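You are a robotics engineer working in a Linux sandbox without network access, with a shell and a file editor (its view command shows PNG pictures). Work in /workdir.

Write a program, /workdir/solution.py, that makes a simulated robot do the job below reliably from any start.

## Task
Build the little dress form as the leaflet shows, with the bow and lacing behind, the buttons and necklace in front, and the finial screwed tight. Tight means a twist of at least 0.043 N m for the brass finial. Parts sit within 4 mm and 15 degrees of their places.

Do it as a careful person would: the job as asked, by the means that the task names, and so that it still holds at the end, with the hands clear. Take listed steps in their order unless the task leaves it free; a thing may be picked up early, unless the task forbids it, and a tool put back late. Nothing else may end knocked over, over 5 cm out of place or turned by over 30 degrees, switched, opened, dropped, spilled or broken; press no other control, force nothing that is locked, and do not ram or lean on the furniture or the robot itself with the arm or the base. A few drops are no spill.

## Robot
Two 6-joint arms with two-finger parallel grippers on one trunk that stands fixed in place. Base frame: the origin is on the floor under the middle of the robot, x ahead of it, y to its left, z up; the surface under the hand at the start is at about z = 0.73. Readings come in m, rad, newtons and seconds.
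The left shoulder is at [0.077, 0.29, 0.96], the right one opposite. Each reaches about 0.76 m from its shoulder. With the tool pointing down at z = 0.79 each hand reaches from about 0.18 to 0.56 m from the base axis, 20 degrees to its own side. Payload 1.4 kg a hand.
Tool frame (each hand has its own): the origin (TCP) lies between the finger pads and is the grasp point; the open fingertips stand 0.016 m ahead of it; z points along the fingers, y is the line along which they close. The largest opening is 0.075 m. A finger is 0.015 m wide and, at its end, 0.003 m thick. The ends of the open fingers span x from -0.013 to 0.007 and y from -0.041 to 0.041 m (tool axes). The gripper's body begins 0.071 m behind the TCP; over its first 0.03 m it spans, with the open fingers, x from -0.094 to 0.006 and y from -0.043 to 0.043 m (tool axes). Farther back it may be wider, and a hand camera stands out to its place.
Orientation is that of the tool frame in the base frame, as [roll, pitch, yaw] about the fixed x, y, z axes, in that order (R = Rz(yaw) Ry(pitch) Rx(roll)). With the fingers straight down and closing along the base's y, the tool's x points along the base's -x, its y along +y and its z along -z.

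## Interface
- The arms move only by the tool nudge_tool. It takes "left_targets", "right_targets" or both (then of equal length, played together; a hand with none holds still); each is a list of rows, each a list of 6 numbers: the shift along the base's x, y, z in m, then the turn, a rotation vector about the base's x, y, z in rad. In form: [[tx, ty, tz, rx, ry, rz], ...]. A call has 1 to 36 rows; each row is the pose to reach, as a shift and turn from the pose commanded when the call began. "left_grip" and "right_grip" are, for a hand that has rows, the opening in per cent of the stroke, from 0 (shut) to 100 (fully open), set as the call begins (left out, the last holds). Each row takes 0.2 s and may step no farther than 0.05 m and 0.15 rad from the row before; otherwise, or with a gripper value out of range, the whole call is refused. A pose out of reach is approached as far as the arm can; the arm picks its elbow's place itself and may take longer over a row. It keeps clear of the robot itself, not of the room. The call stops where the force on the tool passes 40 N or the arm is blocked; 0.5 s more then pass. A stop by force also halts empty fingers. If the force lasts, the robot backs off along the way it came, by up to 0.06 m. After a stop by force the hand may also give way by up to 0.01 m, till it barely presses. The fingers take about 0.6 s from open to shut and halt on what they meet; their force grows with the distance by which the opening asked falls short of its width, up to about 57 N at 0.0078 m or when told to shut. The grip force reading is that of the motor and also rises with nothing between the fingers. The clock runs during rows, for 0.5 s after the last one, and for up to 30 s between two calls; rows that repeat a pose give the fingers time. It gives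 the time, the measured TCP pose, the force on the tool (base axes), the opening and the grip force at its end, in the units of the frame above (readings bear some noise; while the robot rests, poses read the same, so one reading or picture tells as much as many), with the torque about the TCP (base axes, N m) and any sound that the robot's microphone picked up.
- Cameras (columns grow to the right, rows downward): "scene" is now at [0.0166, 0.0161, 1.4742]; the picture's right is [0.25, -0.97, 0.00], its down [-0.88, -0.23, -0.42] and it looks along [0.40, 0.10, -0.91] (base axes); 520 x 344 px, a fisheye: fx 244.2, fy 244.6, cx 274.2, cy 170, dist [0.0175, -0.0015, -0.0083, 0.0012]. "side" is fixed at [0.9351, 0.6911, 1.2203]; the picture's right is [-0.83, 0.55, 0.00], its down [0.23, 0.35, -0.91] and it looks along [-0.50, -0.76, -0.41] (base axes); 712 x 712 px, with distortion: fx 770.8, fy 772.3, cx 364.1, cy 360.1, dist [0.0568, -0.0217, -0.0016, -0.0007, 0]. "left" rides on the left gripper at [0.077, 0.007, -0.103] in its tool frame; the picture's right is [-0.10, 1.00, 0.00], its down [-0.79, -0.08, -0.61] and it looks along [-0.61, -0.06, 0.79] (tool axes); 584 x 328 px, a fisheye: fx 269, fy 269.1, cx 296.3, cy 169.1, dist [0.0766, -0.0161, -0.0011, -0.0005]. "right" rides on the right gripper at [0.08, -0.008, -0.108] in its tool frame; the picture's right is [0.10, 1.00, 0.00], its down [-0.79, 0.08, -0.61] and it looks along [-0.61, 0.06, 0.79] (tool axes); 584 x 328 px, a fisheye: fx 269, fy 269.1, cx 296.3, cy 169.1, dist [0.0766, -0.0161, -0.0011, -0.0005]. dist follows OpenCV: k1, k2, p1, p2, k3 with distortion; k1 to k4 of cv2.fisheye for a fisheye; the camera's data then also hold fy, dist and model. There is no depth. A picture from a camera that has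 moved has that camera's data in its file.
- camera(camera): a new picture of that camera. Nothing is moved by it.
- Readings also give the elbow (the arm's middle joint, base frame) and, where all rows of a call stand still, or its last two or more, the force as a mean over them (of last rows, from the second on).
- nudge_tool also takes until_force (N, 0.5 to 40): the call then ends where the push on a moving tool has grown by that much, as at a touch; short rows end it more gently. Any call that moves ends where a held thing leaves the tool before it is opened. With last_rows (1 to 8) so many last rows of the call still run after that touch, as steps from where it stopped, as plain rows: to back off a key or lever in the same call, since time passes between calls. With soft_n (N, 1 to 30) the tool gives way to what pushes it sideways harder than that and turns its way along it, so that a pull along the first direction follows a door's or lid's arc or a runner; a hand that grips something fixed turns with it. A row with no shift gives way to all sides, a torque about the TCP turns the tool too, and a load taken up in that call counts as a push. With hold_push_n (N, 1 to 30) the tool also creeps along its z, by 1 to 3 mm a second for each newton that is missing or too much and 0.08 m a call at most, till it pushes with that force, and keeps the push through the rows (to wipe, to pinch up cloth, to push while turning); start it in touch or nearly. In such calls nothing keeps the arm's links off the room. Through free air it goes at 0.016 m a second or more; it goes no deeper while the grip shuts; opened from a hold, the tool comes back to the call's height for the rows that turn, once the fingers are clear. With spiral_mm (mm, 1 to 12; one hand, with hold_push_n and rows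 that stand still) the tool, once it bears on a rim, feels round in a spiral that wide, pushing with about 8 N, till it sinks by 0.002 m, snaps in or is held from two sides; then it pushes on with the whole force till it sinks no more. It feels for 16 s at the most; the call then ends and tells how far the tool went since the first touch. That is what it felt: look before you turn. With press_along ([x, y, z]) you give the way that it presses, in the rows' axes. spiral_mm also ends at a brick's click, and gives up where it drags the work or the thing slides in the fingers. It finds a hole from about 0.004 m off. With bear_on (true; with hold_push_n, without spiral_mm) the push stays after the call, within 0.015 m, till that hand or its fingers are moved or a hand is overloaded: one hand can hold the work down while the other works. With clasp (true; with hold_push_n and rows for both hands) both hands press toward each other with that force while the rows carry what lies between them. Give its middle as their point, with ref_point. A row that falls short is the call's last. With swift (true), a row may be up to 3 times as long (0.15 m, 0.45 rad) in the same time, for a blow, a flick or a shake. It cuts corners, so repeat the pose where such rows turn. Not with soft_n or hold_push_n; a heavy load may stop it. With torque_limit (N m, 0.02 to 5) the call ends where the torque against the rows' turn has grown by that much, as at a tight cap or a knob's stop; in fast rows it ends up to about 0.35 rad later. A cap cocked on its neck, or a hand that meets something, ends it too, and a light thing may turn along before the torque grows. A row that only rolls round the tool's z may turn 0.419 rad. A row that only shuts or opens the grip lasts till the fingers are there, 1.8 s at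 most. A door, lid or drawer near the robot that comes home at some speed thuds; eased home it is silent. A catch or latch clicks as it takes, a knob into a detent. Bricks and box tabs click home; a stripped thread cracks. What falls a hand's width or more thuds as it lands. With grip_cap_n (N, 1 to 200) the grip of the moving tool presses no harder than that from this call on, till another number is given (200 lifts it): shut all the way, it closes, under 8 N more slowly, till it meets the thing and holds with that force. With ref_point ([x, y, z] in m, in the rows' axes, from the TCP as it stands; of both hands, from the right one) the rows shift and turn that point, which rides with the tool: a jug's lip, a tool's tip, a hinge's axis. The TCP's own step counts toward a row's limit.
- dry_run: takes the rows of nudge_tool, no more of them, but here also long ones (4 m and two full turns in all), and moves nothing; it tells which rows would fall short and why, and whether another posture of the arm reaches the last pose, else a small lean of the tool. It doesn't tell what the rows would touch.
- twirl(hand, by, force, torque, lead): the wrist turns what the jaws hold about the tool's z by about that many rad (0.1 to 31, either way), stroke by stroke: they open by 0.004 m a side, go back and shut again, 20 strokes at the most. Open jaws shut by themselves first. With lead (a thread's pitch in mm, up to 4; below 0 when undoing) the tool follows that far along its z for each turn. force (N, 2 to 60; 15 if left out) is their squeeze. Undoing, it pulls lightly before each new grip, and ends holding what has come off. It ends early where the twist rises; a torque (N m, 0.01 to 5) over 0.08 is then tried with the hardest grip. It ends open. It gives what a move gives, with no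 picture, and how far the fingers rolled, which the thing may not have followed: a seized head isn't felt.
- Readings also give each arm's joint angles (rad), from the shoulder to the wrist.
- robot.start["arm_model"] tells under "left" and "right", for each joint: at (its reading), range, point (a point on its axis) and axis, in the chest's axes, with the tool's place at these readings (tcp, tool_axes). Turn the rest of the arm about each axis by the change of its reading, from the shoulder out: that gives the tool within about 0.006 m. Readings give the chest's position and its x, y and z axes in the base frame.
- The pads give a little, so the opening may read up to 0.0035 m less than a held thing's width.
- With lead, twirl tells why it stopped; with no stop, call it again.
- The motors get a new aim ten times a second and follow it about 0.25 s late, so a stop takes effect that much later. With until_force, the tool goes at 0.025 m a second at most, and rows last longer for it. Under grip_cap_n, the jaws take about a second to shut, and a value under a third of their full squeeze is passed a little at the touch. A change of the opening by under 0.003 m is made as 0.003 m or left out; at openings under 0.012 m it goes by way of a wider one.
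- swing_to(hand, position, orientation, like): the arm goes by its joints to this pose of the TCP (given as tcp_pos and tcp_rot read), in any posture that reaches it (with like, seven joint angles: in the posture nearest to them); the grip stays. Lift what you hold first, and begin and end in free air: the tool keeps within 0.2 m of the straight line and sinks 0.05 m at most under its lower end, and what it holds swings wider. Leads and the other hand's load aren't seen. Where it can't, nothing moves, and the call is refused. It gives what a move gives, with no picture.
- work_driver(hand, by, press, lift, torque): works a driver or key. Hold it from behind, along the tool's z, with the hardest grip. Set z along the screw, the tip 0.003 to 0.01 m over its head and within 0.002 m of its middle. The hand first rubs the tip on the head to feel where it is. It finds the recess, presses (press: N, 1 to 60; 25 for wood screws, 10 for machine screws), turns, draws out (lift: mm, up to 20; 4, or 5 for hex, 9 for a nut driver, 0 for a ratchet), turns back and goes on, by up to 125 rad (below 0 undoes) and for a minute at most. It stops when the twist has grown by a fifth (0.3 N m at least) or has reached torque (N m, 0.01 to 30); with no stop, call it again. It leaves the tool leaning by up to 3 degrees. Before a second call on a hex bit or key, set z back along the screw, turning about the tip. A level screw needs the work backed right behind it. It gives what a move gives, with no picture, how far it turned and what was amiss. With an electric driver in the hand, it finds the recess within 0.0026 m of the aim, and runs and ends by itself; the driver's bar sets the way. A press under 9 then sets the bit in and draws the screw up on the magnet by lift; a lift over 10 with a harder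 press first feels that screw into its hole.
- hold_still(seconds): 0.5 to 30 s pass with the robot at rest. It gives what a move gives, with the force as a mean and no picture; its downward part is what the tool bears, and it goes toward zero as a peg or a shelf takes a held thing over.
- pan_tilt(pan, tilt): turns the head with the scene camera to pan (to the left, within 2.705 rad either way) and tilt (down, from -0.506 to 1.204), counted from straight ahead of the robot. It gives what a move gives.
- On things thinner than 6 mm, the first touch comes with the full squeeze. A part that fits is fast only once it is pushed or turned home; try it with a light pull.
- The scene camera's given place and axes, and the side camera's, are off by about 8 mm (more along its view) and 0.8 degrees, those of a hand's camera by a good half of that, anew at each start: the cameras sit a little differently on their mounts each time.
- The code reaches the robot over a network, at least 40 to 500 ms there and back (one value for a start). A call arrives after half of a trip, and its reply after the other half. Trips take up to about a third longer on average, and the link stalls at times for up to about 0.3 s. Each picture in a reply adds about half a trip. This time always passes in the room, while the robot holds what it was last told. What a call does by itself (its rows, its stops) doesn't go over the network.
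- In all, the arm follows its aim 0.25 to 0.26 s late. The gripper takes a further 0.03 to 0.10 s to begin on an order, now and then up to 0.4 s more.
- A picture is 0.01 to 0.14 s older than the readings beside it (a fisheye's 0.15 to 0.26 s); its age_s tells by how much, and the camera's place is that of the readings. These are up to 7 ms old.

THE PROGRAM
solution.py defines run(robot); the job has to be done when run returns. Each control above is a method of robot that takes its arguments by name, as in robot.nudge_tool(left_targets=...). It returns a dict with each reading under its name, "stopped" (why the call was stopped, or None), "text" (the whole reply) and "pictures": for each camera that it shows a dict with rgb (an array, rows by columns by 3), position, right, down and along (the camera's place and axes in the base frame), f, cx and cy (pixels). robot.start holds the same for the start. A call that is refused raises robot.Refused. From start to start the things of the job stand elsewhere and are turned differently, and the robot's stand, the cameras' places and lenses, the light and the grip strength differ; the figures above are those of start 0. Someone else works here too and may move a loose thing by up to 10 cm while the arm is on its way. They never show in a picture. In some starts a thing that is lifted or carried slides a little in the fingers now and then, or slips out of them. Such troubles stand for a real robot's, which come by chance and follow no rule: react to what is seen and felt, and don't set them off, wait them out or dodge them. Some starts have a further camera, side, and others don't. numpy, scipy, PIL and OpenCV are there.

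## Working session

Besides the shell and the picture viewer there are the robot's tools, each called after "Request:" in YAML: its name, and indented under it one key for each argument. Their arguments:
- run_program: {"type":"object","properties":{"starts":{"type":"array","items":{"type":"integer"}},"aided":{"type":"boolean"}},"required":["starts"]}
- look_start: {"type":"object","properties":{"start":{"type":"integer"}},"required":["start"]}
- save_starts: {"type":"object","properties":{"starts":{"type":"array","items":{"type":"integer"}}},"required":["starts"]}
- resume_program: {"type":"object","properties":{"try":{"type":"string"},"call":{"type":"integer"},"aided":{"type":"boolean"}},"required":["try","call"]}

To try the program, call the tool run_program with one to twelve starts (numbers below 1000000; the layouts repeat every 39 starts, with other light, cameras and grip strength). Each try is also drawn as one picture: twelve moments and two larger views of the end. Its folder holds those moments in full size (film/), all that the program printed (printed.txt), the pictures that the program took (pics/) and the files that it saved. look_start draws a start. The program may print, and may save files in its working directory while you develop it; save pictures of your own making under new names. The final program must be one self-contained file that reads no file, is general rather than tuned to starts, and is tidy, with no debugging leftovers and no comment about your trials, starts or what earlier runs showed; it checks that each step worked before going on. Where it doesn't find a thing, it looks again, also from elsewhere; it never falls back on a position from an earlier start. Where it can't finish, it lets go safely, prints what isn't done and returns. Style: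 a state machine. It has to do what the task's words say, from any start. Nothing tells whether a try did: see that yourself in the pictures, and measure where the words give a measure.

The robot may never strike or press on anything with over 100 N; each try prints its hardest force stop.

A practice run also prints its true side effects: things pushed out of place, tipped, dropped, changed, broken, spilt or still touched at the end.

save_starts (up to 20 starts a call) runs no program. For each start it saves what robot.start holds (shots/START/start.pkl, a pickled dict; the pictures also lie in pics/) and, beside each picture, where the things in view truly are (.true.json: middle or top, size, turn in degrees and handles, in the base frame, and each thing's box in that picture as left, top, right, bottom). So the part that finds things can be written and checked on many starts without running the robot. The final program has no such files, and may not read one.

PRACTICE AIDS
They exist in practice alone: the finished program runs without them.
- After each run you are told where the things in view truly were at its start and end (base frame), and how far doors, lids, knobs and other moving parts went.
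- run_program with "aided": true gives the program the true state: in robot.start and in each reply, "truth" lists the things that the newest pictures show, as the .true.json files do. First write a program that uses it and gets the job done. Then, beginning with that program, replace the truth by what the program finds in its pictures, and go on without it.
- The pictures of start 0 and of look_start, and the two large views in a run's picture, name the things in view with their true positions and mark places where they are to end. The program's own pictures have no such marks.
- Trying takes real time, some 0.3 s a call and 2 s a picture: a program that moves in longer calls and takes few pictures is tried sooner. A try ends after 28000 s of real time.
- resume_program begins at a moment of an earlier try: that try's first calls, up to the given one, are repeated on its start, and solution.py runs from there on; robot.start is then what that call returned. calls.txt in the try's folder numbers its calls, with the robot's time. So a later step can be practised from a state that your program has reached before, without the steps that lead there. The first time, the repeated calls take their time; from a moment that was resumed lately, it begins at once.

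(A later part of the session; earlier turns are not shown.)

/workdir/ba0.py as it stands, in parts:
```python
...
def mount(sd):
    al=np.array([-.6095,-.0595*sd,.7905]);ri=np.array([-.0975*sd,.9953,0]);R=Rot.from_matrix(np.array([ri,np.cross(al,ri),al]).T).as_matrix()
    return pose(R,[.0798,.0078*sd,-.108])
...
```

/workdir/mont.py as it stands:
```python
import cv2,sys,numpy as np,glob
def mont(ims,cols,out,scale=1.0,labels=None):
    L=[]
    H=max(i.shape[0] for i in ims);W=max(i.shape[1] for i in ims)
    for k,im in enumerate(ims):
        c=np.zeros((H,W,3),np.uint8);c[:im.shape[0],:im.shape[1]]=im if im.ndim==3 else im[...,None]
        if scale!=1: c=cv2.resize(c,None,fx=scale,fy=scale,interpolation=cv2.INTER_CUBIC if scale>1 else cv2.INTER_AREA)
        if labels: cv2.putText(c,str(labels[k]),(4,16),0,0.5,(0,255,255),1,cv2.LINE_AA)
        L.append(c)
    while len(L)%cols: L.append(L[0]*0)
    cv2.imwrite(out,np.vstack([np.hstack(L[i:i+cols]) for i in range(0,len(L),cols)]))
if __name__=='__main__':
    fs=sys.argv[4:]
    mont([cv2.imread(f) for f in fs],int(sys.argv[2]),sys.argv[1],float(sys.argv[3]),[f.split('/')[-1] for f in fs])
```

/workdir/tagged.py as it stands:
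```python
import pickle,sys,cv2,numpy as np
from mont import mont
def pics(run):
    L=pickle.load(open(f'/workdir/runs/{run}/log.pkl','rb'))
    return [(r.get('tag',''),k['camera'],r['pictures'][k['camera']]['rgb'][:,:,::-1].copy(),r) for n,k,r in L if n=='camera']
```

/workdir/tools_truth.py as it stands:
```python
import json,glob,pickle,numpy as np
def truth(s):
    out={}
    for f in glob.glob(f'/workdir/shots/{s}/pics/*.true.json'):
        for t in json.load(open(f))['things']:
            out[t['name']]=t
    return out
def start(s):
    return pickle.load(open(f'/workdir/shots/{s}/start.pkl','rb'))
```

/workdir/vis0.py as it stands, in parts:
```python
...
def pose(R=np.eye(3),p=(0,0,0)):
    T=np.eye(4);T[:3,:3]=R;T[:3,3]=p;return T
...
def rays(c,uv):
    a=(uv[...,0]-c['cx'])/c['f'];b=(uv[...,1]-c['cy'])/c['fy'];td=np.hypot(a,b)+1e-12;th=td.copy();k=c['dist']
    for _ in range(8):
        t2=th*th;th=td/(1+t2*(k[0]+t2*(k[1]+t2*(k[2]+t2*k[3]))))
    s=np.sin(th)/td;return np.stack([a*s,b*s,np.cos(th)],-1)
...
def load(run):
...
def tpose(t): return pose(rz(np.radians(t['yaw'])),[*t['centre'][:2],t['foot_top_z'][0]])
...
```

View /workdir/pics/a.png

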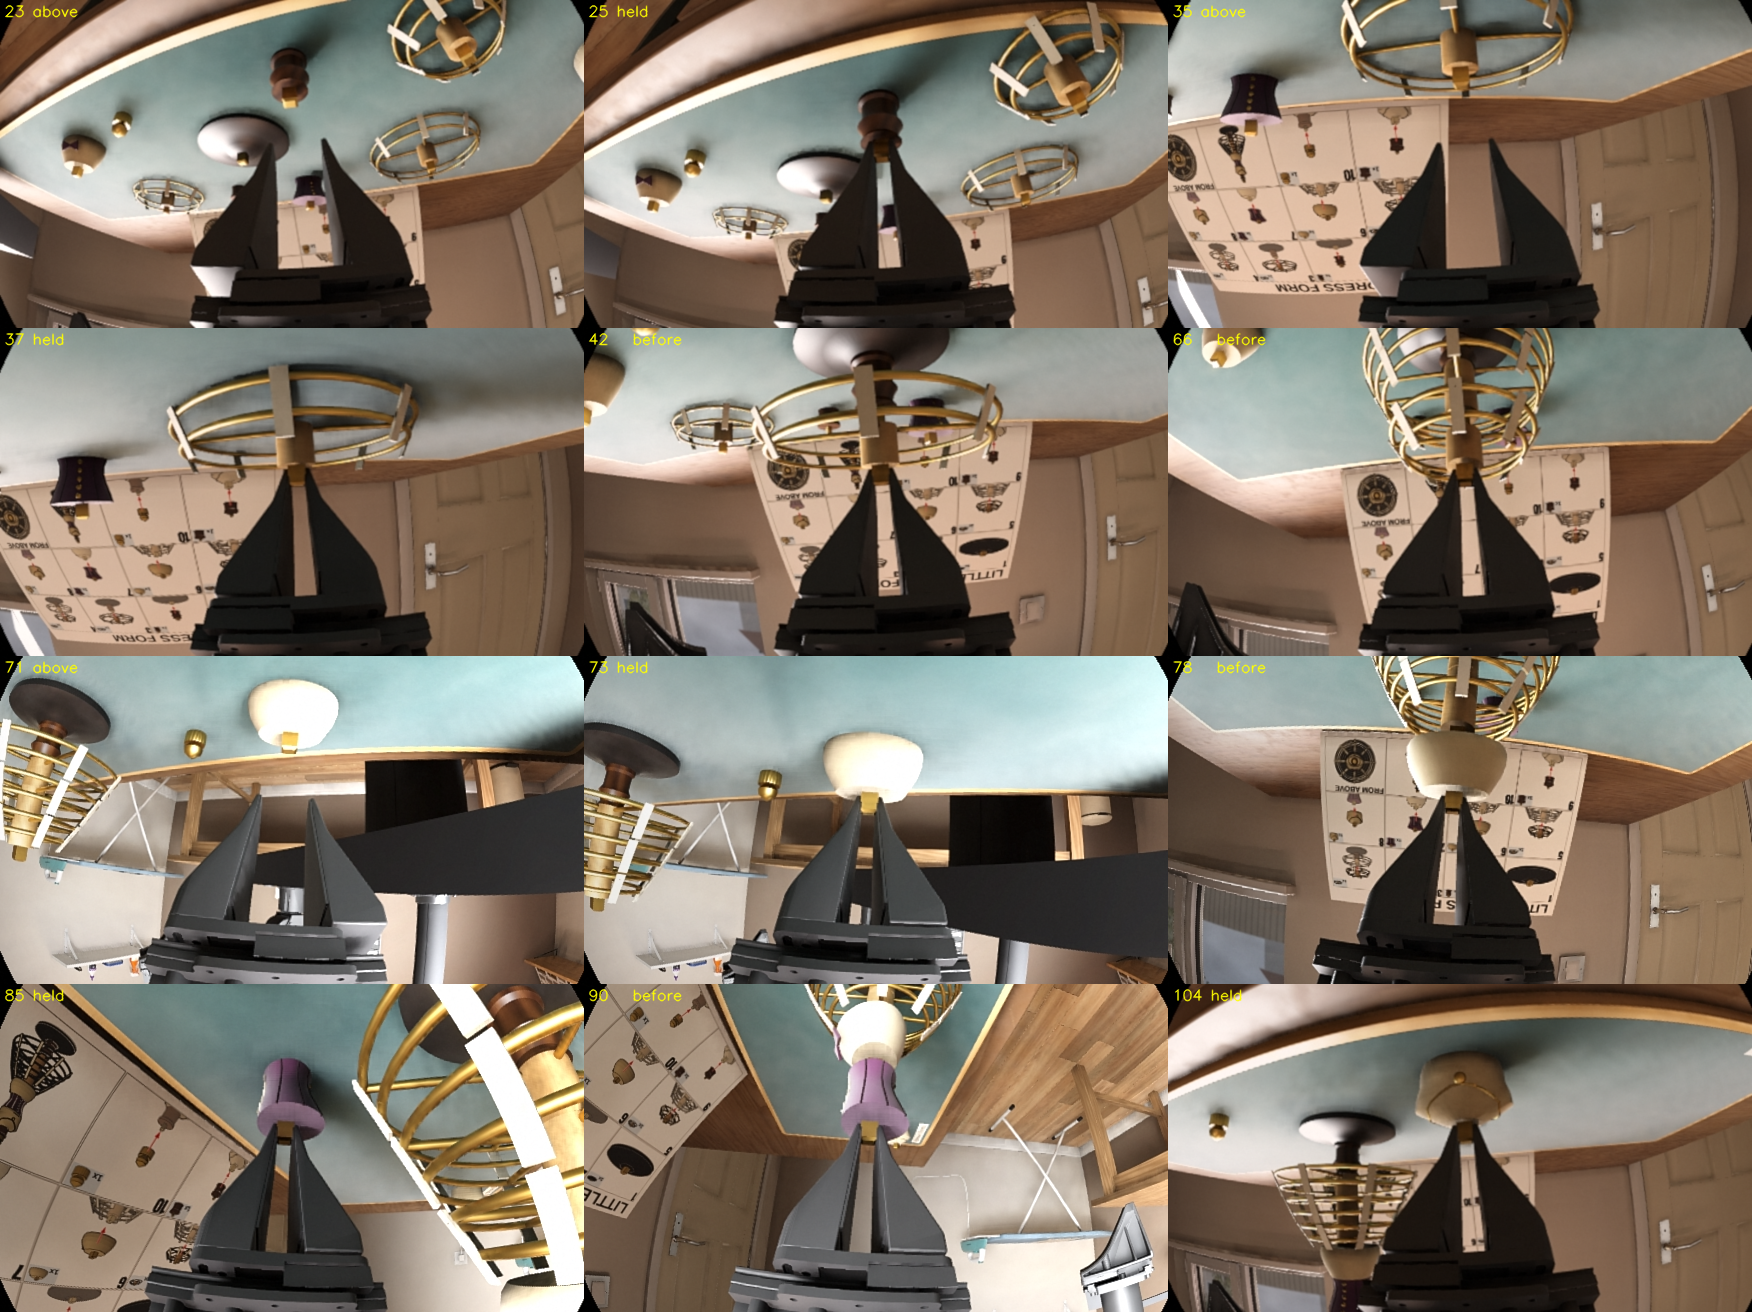

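View /workdir/pics/b.png

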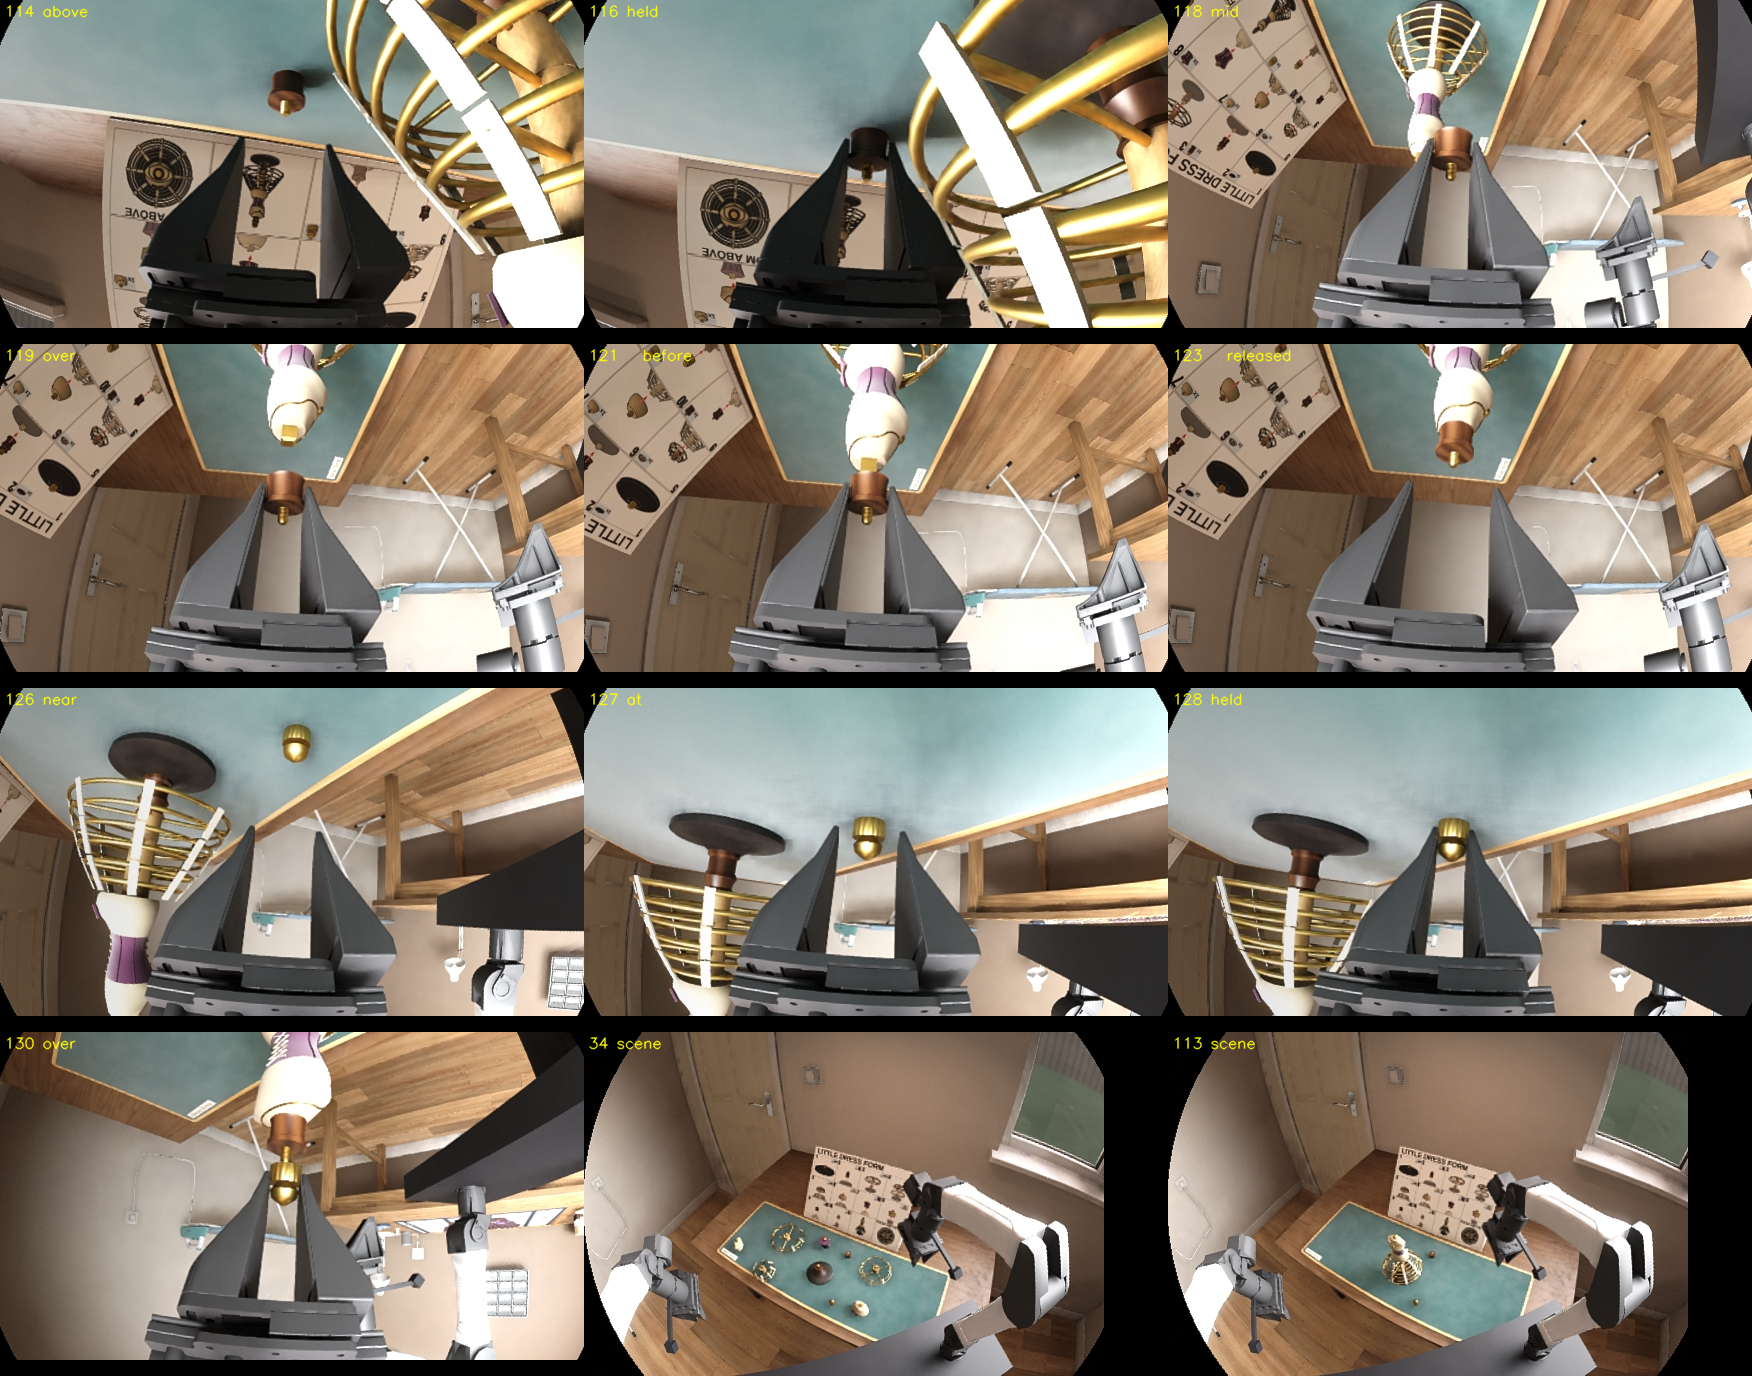

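```bash
cd /workdir; df -h /workdir /tmp | cat; du -sh runs shots; python -c "
from tagged import *
P=pics('018_start2')
ix=[0,2,4,6,8,10,12,14]
mont([P[i][2][::-1,::-1] for i in ix],3,'pics/a.png',1.0,[f'{i} {P[i][0]}' for i in ix])
"
```

```text
Filesystem      Size  Used Avail Use% Mounted on
/dev/vda        252G  3.4G   78G   5% /
/dev/vda        252G  3.4G   78G   5% /
706M	runs
181M	shots
```

View /workdir/pics/a.png

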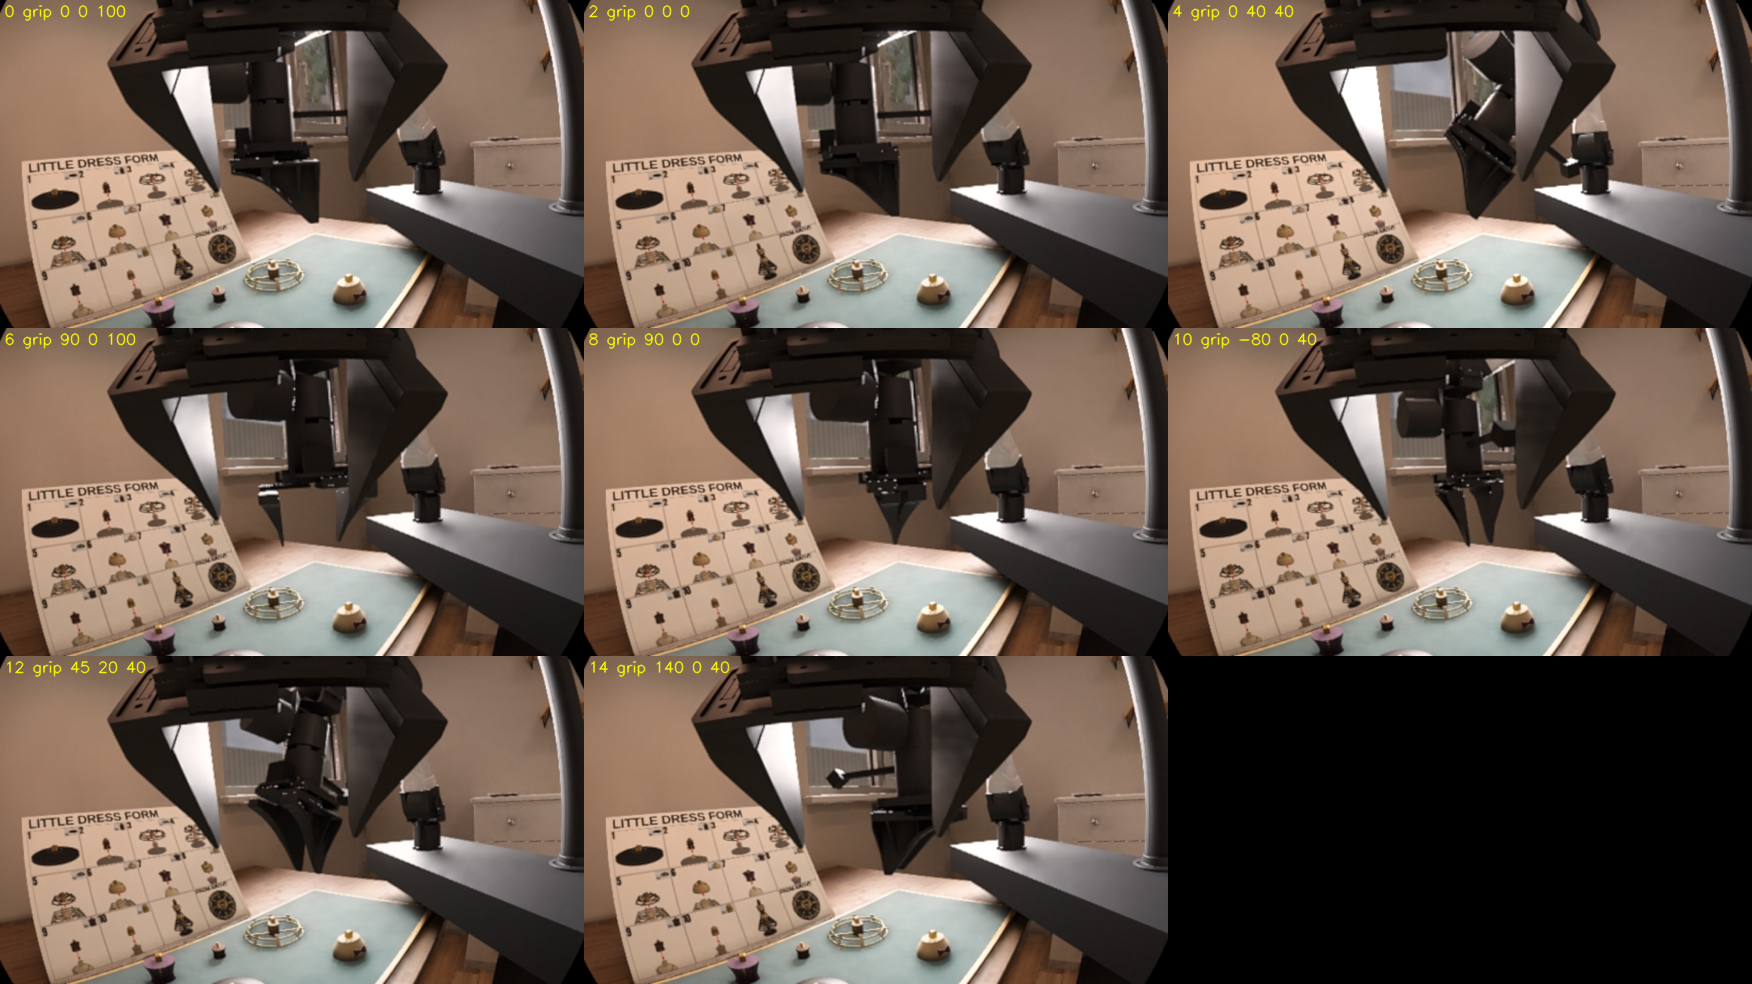

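```bash
cd /workdir; python -c "
from tools_truth import *
from mont import mont
np.set_printoptions(precision=3,suppress=True,linewidth=200)
ims=[]
for s in range(39):
    d=start(s);ims.append(d['pictures']['scene']['rgb'][:,:,::-1])
    if s%3==0: print(s,d['head pan, tilt'],d['pictures']['scene']['position'],d['left_tcp_pos'],d['left_tcp_rot'],d['right_tcp_pos'],d['chest position'],truth(s)['teal project board']['centre'],truth(s)['teal project board']['yaw'])
mont(ims[:30],6,'pics/a.png',0.6,list(range(30)))
"
```

```text
0 [0.251, 1.14] [0.017 0.016 1.474] [0.3124, 0.1184, 0.9594] [-3.138, 0.0, 3.138] [0.3058, -0.1329, 0.9595] [0.0002, -0.0002, 0.96] [0.53, -0.106, 0.734] -135.0
3 [0.281, 0.991] [0.027 0.021 1.485] [0.3179, 0.104, 0.9593] [3.14, 0.004, 3.138] [0.3059, -0.1339, 0.9591] [-0.0002, 0.0001, 0.9601] [0.46, -0.106, 0.734] -135.0Traceback (most recent call last):
  File "<string>", line 8, in <module>
    if s%3==0: print(s,d['head pan, tilt'],d['pictures']['scene']['position'],d['left_tcp_pos'],d['left_tcp_rot'],d['right_tcp_pos'],d['chest position'],truth(s)['teal project board']['centre'],truth(s)['teal project board']['yaw'])
                                                                                                                                                         ~~~~~~~~^^^^^^^^^^^^^^^^^^^^^^
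KeyError: 'teal project board'
```

View /workdir/pics/a.png

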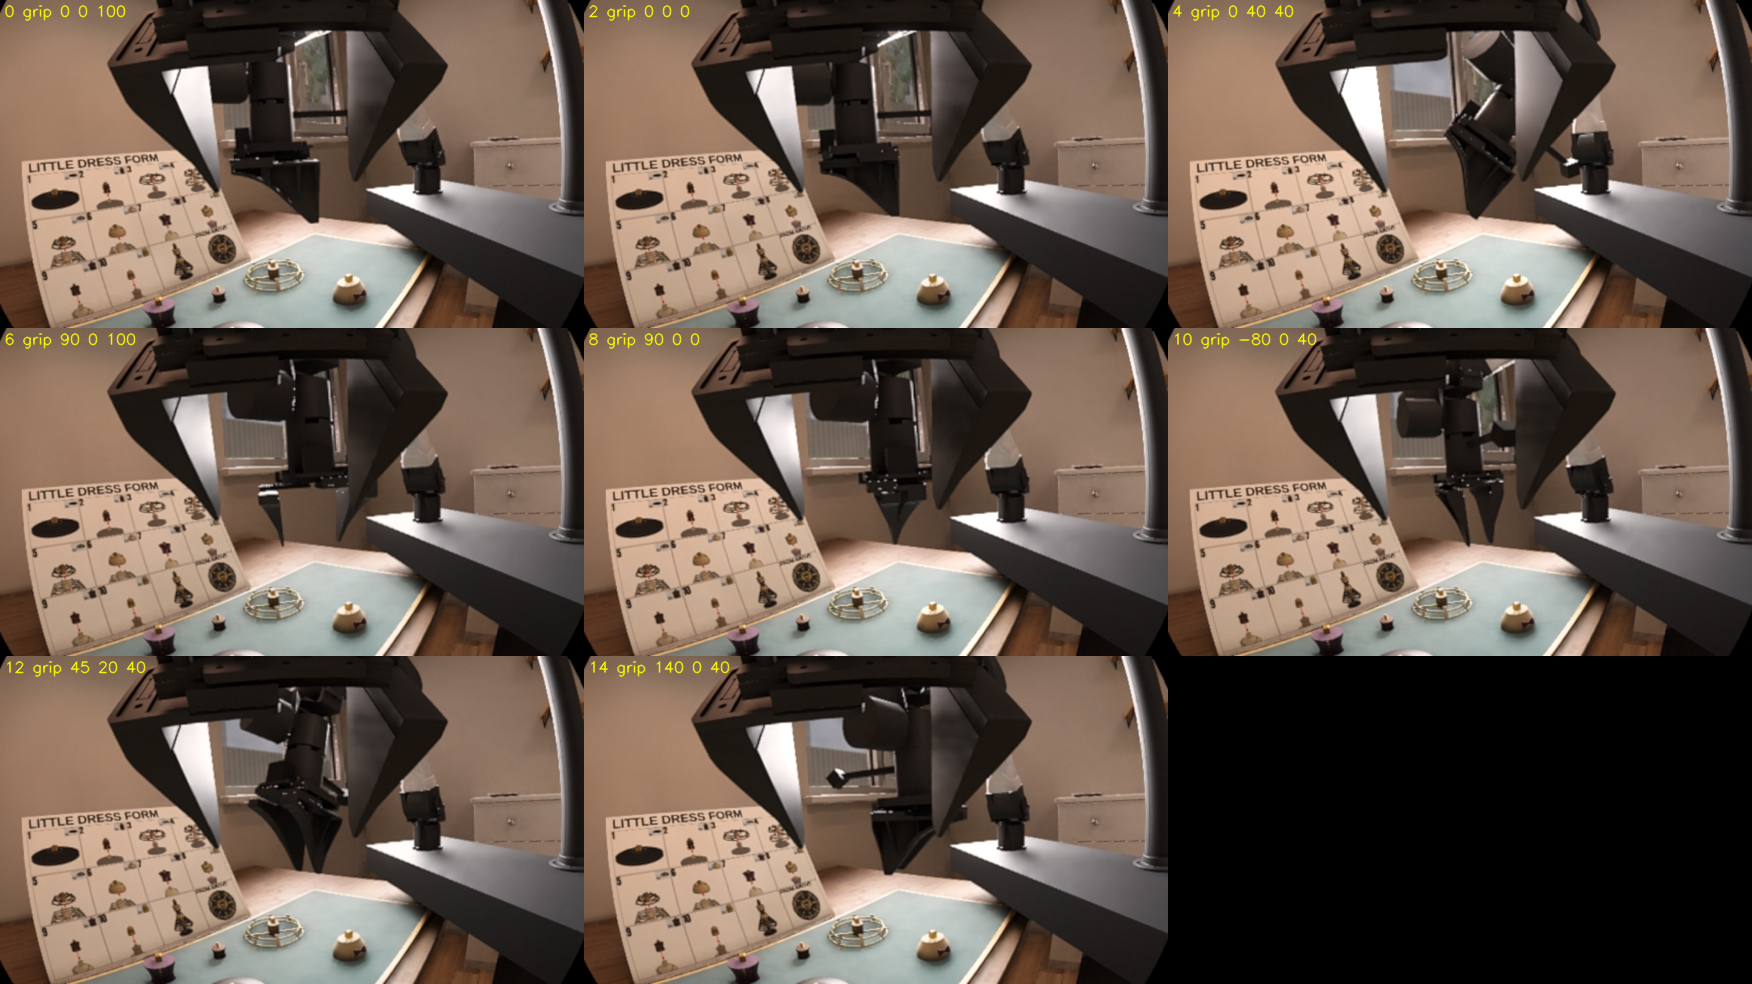

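```bash
cd /workdir; python -c "
from tools_truth import *
from mont import mont
np.set_printoptions(precision=3,suppress=True,linewidth=200)
ims=[]
for s in range(39):
    d=start(s);ims.append(d['pictures']['scene']['rgb'][:,:,::-1])
    if s%3==0: print(s,d['head pan, tilt'],d['left_tcp_pos'],d['left_tcp_rot'],d['right_tcp_pos'],truth(s).get('teal project board',{}).get('centre'),len(truth(s)))
mont(ims[:30],6,'pics/a.png',0.6,list(range(30)))
"
```

```text
0 [0.251, 1.14] [0.3124, 0.1184, 0.9594] [-3.138, 0.0, 3.138] [0.3058, -0.1329, 0.9595] [0.53, -0.106, 0.734] 11
3 [0.281, 0.991] [0.3179, 0.104, 0.9593] [3.14, 0.004, 3.138] [0.3059, -0.1339, 0.9591] [0.46, -0.106, 0.734] 12
6 [-0.473, 1.201] [0.2785, 0.4352, 0.9898] [3.135, 0.002, -3.136] [0.2399, -0.4849, 0.989] None 10
9 [-0.333, 1.028] [0.315, 0.111, 0.9808] [-3.138, 0.0, 3.138] [0.3111, -0.1186, 0.9596] [0.488, -0.052, 0.734] 12
12 [-0.08, 0.883] [0.3046, 0.1389, 0.9849] [3.14, 0.003, 3.138] [0.3125, -0.1167, 0.9943] [0.493, 0.013, 0.734] 12
15 [-0.506, 0.949] [0.2692, 0.0453, 0.9915] [-3.136, -0.002, 3.138] [0.3266, -0.2743, 0.959] [0.389, -0.177, 0.734] 12
18 [-0.431, 1.201] [0.3075, 0.1316, 0.9862] [-3.137, 0.0, 3.14] [0.2947, -0.1564, 0.9925] [0.431, -0.051, 0.734] 12
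21 [-0.22, 1.18] [0.3157, 0.1088, 0.9595] [-3.136, 0.002, 3.138] [0.305, -0.1358, 1.0142] [0.451, -0.024, 0.734] 12
24 [-0.316, 0.735] [0.3032, 0.1396, 1.0054] [-3.138, -0.002, 3.138] [0.3027, -0.1404, 0.9594] [0.46, -0.035, 0.734] 12
27 [0.452, 1.178] [0.3089, 0.1297, 0.959] [-3.142, 0.005, 3.14] [0.3376, -0.2037, 0.9798] [0.435, -0.068, 0.734] 11
30 [-0.62, 0.97] [0.2643, 0.0681, 1.0035] [-3.136, 0.0, 3.14] [0.3219, -0.2294, 1.002] [0.389, -0.106, 0.734] 12
33 [-0.325, 0.817] [0.3207, 0.0952, 0.9591] [-3.136, 0.004, 3.14] [0.3079, -0.13, 0.9593] [0.424, -0.071, 0.734] 12
36 [0.112, 1.201] [0.3281, 0.2208, 1.0001] [-3.141, 0.003, 3.14] [0.3255, -0.0776, 0.9593] [0.495, 0.0, 0.734] 12
```

View /workdir/pics/a.png

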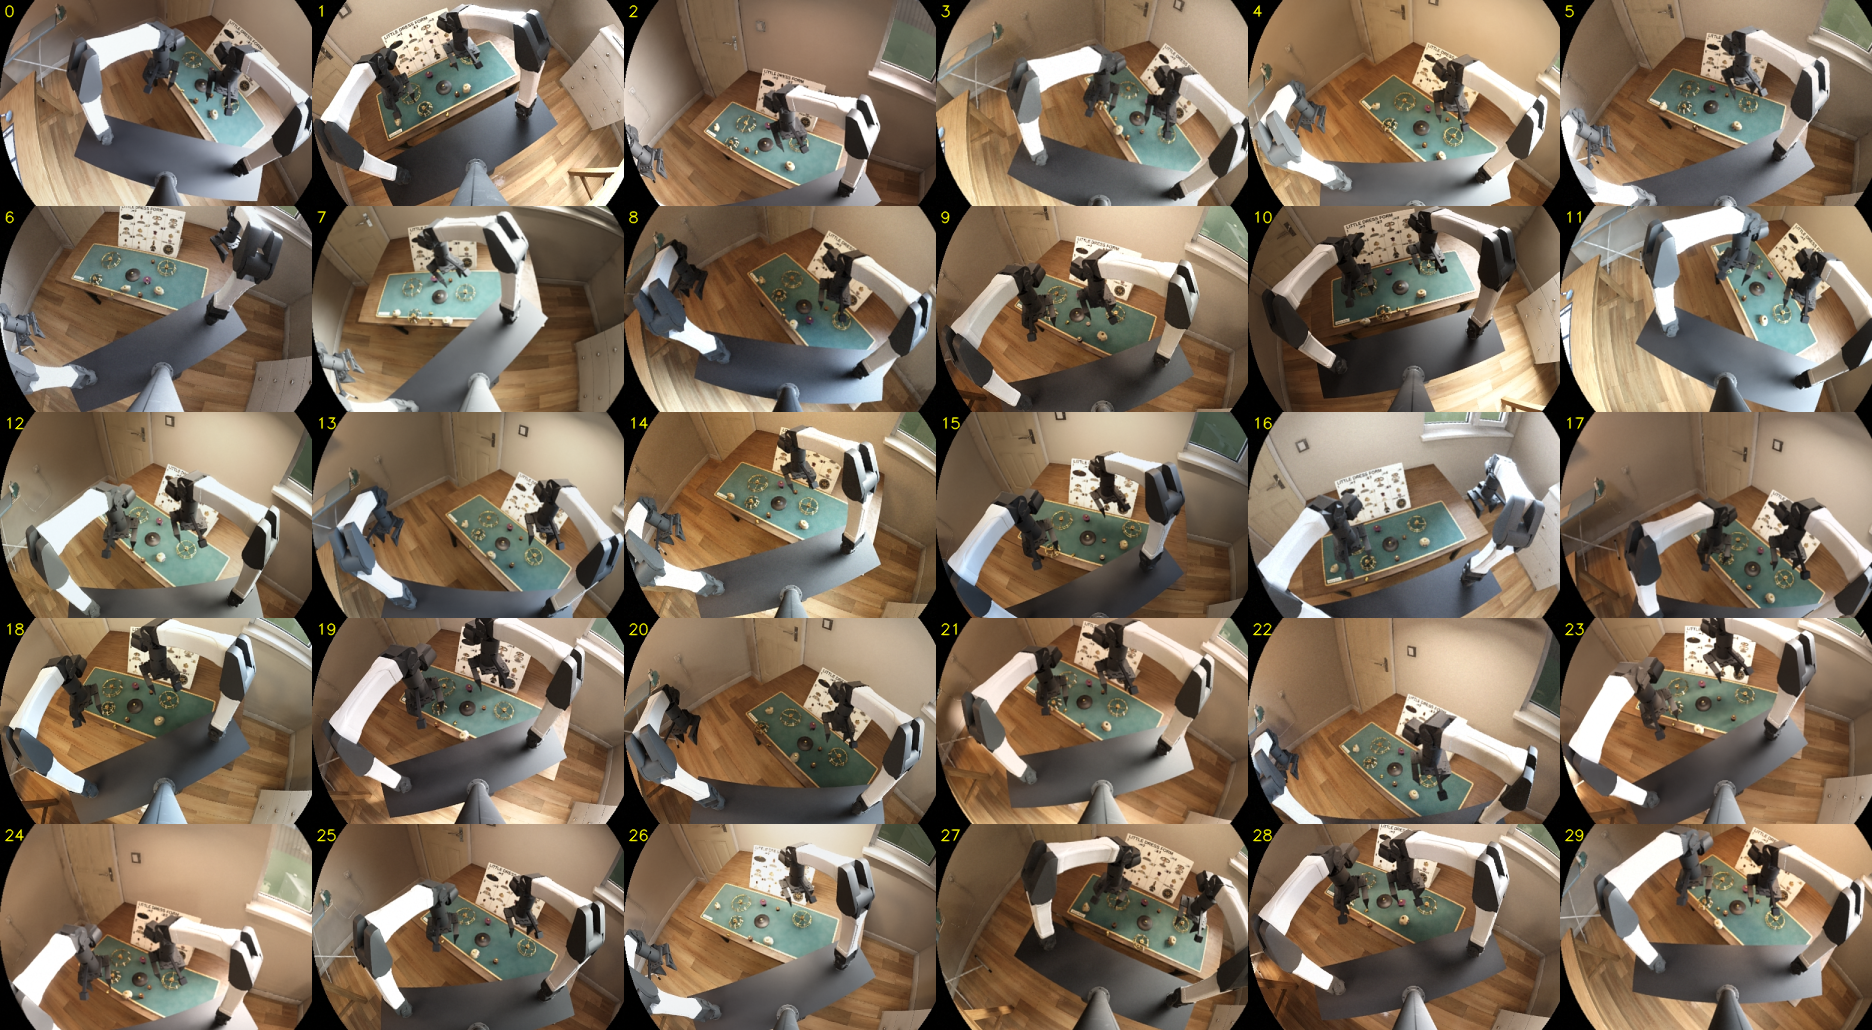

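```bash
cd /workdir; python -c "
from ba0 import *
from tools_truth import *
o=pickle.load(open('/tmp/cal_005_start2_right.pkl','rb'));print(o['mt']*1000,o['mr']*57.3)
M=pose(p=o['mt'])@mount(-1)@pose(rot(o['mr']));c=start(2)['pictures']['right']
A=[((215,134),(255,137),-1),((219,148),(258,150),-1),((205,260),(245,264),-1),((188,164),(235,168),-1),((136,209),(183,220),-1),((102,260),(158,271),-1),((166,234),(226,241),-1),
((355,146),(314,142),1),((348,162),(310,157),1),((375,178),(330,174),1),((437,247),(386,249),1),((444,264),(391,266),1),((391,249),(332,248),1)]
for a,b,s in A:
    H=np.zeros((3,3));g=np.zeros(3)
    for uv,w in((a,.075),(b,.03)):
        d=M[:3,:3]@rays(c,np.array(uv,float));e=M[:3,3]-[0,s*w/2,0];Q=np.eye(3)-np.outer(d,d);H+=Q;g+=Q@e
    print(a,np.linalg.solve(H,g)*1000)
for s in (2,3,9,12,15):
    t=truth(s);b=t['teal project board'];l=[v for k,v in t.items() if 'leaf' in k][0]
    print(l,app(inv(tpose(b)),np.array(l['centre'])))
P=[]
for s in range(39):
    for k,v in truth(s).items():
        if 'leaf' not in k and 'board' not in k: P.append((v['centre'][0],v['centre'][1],k,s))
print(sorted(P)[:12])
"
python -c "
from tagged import *
import numpy as np
P=pics('018_start2');Q=pics('006_start2')
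g=lambda im:(255*(im/255.)**.55).astype(np.uint8)
mont([g(P[i][2][110:328,90:480]) for i in (71,114,119,121)],2,'pics/a.png',2.4)
"
```

```text
[ 4.16  5.43 -1.81] [-0.44  0.26 -0.51]
(215, 134) [ 5.21 -1.97 16.08]
(219, 148) [-3.31 -0.06 15.59]
(205, 260) [-46.77  -1.76 -30.98]
(188, 164) [  6.69  -7.43 -14.21]
(136, 209) [ -1.29 -25.18 -39.72]
(102, 260) [  3.55 -25.03 -68.22]
(166, 234) [  5.4   -3.91 -53.84]
(355, 146) [ 8.86 -0.09 10.7 ]
(348, 162) [-4.6  -0.26 14.89]
(375, 178) [  6.08   6.81 -11.91]
(437, 247) [  6.3   24.42 -53.32]
(444, 264) [  6.57  24.42 -61.25]
(391, 249) [  6.89   3.49 -54.35]
{'name': 'dress form leaflet', 'centre': [0.686, -0.262, 0.863], 'size': [0.42, 0.193, 0.265], 'yaw': -135.0, 'tilt': 0, 'foot_top_z': [0.73, 0.995], 'box': [-30, 178, 156, 360]} [0.   0.27 0.13]
{'name': 'dress form leaflet', 'centre': [0.681, -0.277, 0.863], 'size': [0.42, 0.193, 0.265], 'yaw': -136.0, 'tilt': 0, 'foot_top_z': [0.73, 0.995], 'box': [7, 164, 251, 385]} [-0.04  0.28  0.13]
{'name': 'dress form leaflet', 'centre': [0.686, -0.262, 0.863], 'size': [0.42, 0.193, 0.265], 'yaw': -135.0, 'tilt': 0, 'foot_top_z': [0.73, 0.995], 'box': [27, 165, 257, 382]} [0.01 0.29 0.13]
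{'name': 'dress form leaflet', 'centre': [0.675, -0.202, 0.863], 'size': [0.42, 0.193, 0.265], 'yaw': -135.0, 'tilt': 0, 'foot_top_z': [0.73, 0.995], 'box': [56, 180, 281, 382]} [0.02 0.28 0.13]
{'name': 'dress form leaflet', 'centre': [0.58, -0.371, 0.863], 'size': [0.42, 0.193, 0.265], 'yaw': -135.0, 'tilt': 0, 'foot_top_z': [0.73, 0.995], 'box': [27, 141, 249, 375]} [0.   0.27 0.13]
[(0.202, -0.084, 'turned column', 30), (0.205, -0.148, 'hip block', 4), (0.22, -0.018, 'hip block', 19), (0.224, -0.168, 'turned column', 15), (0.224, -0.16, 'hip block', 34), (0.231, -0.137, 'hip block', 32), (0.231, -0.137, 'hip block', 33), (0.232, -0.305, 'hip block', 15), (0.233, -0.201, 'hip block', 17), (0.24, -0.218, 'turned column', 23), (0.248, -0.171, 'hip block', 30), (0.25, 0.025, 'turned column', 32)]
```

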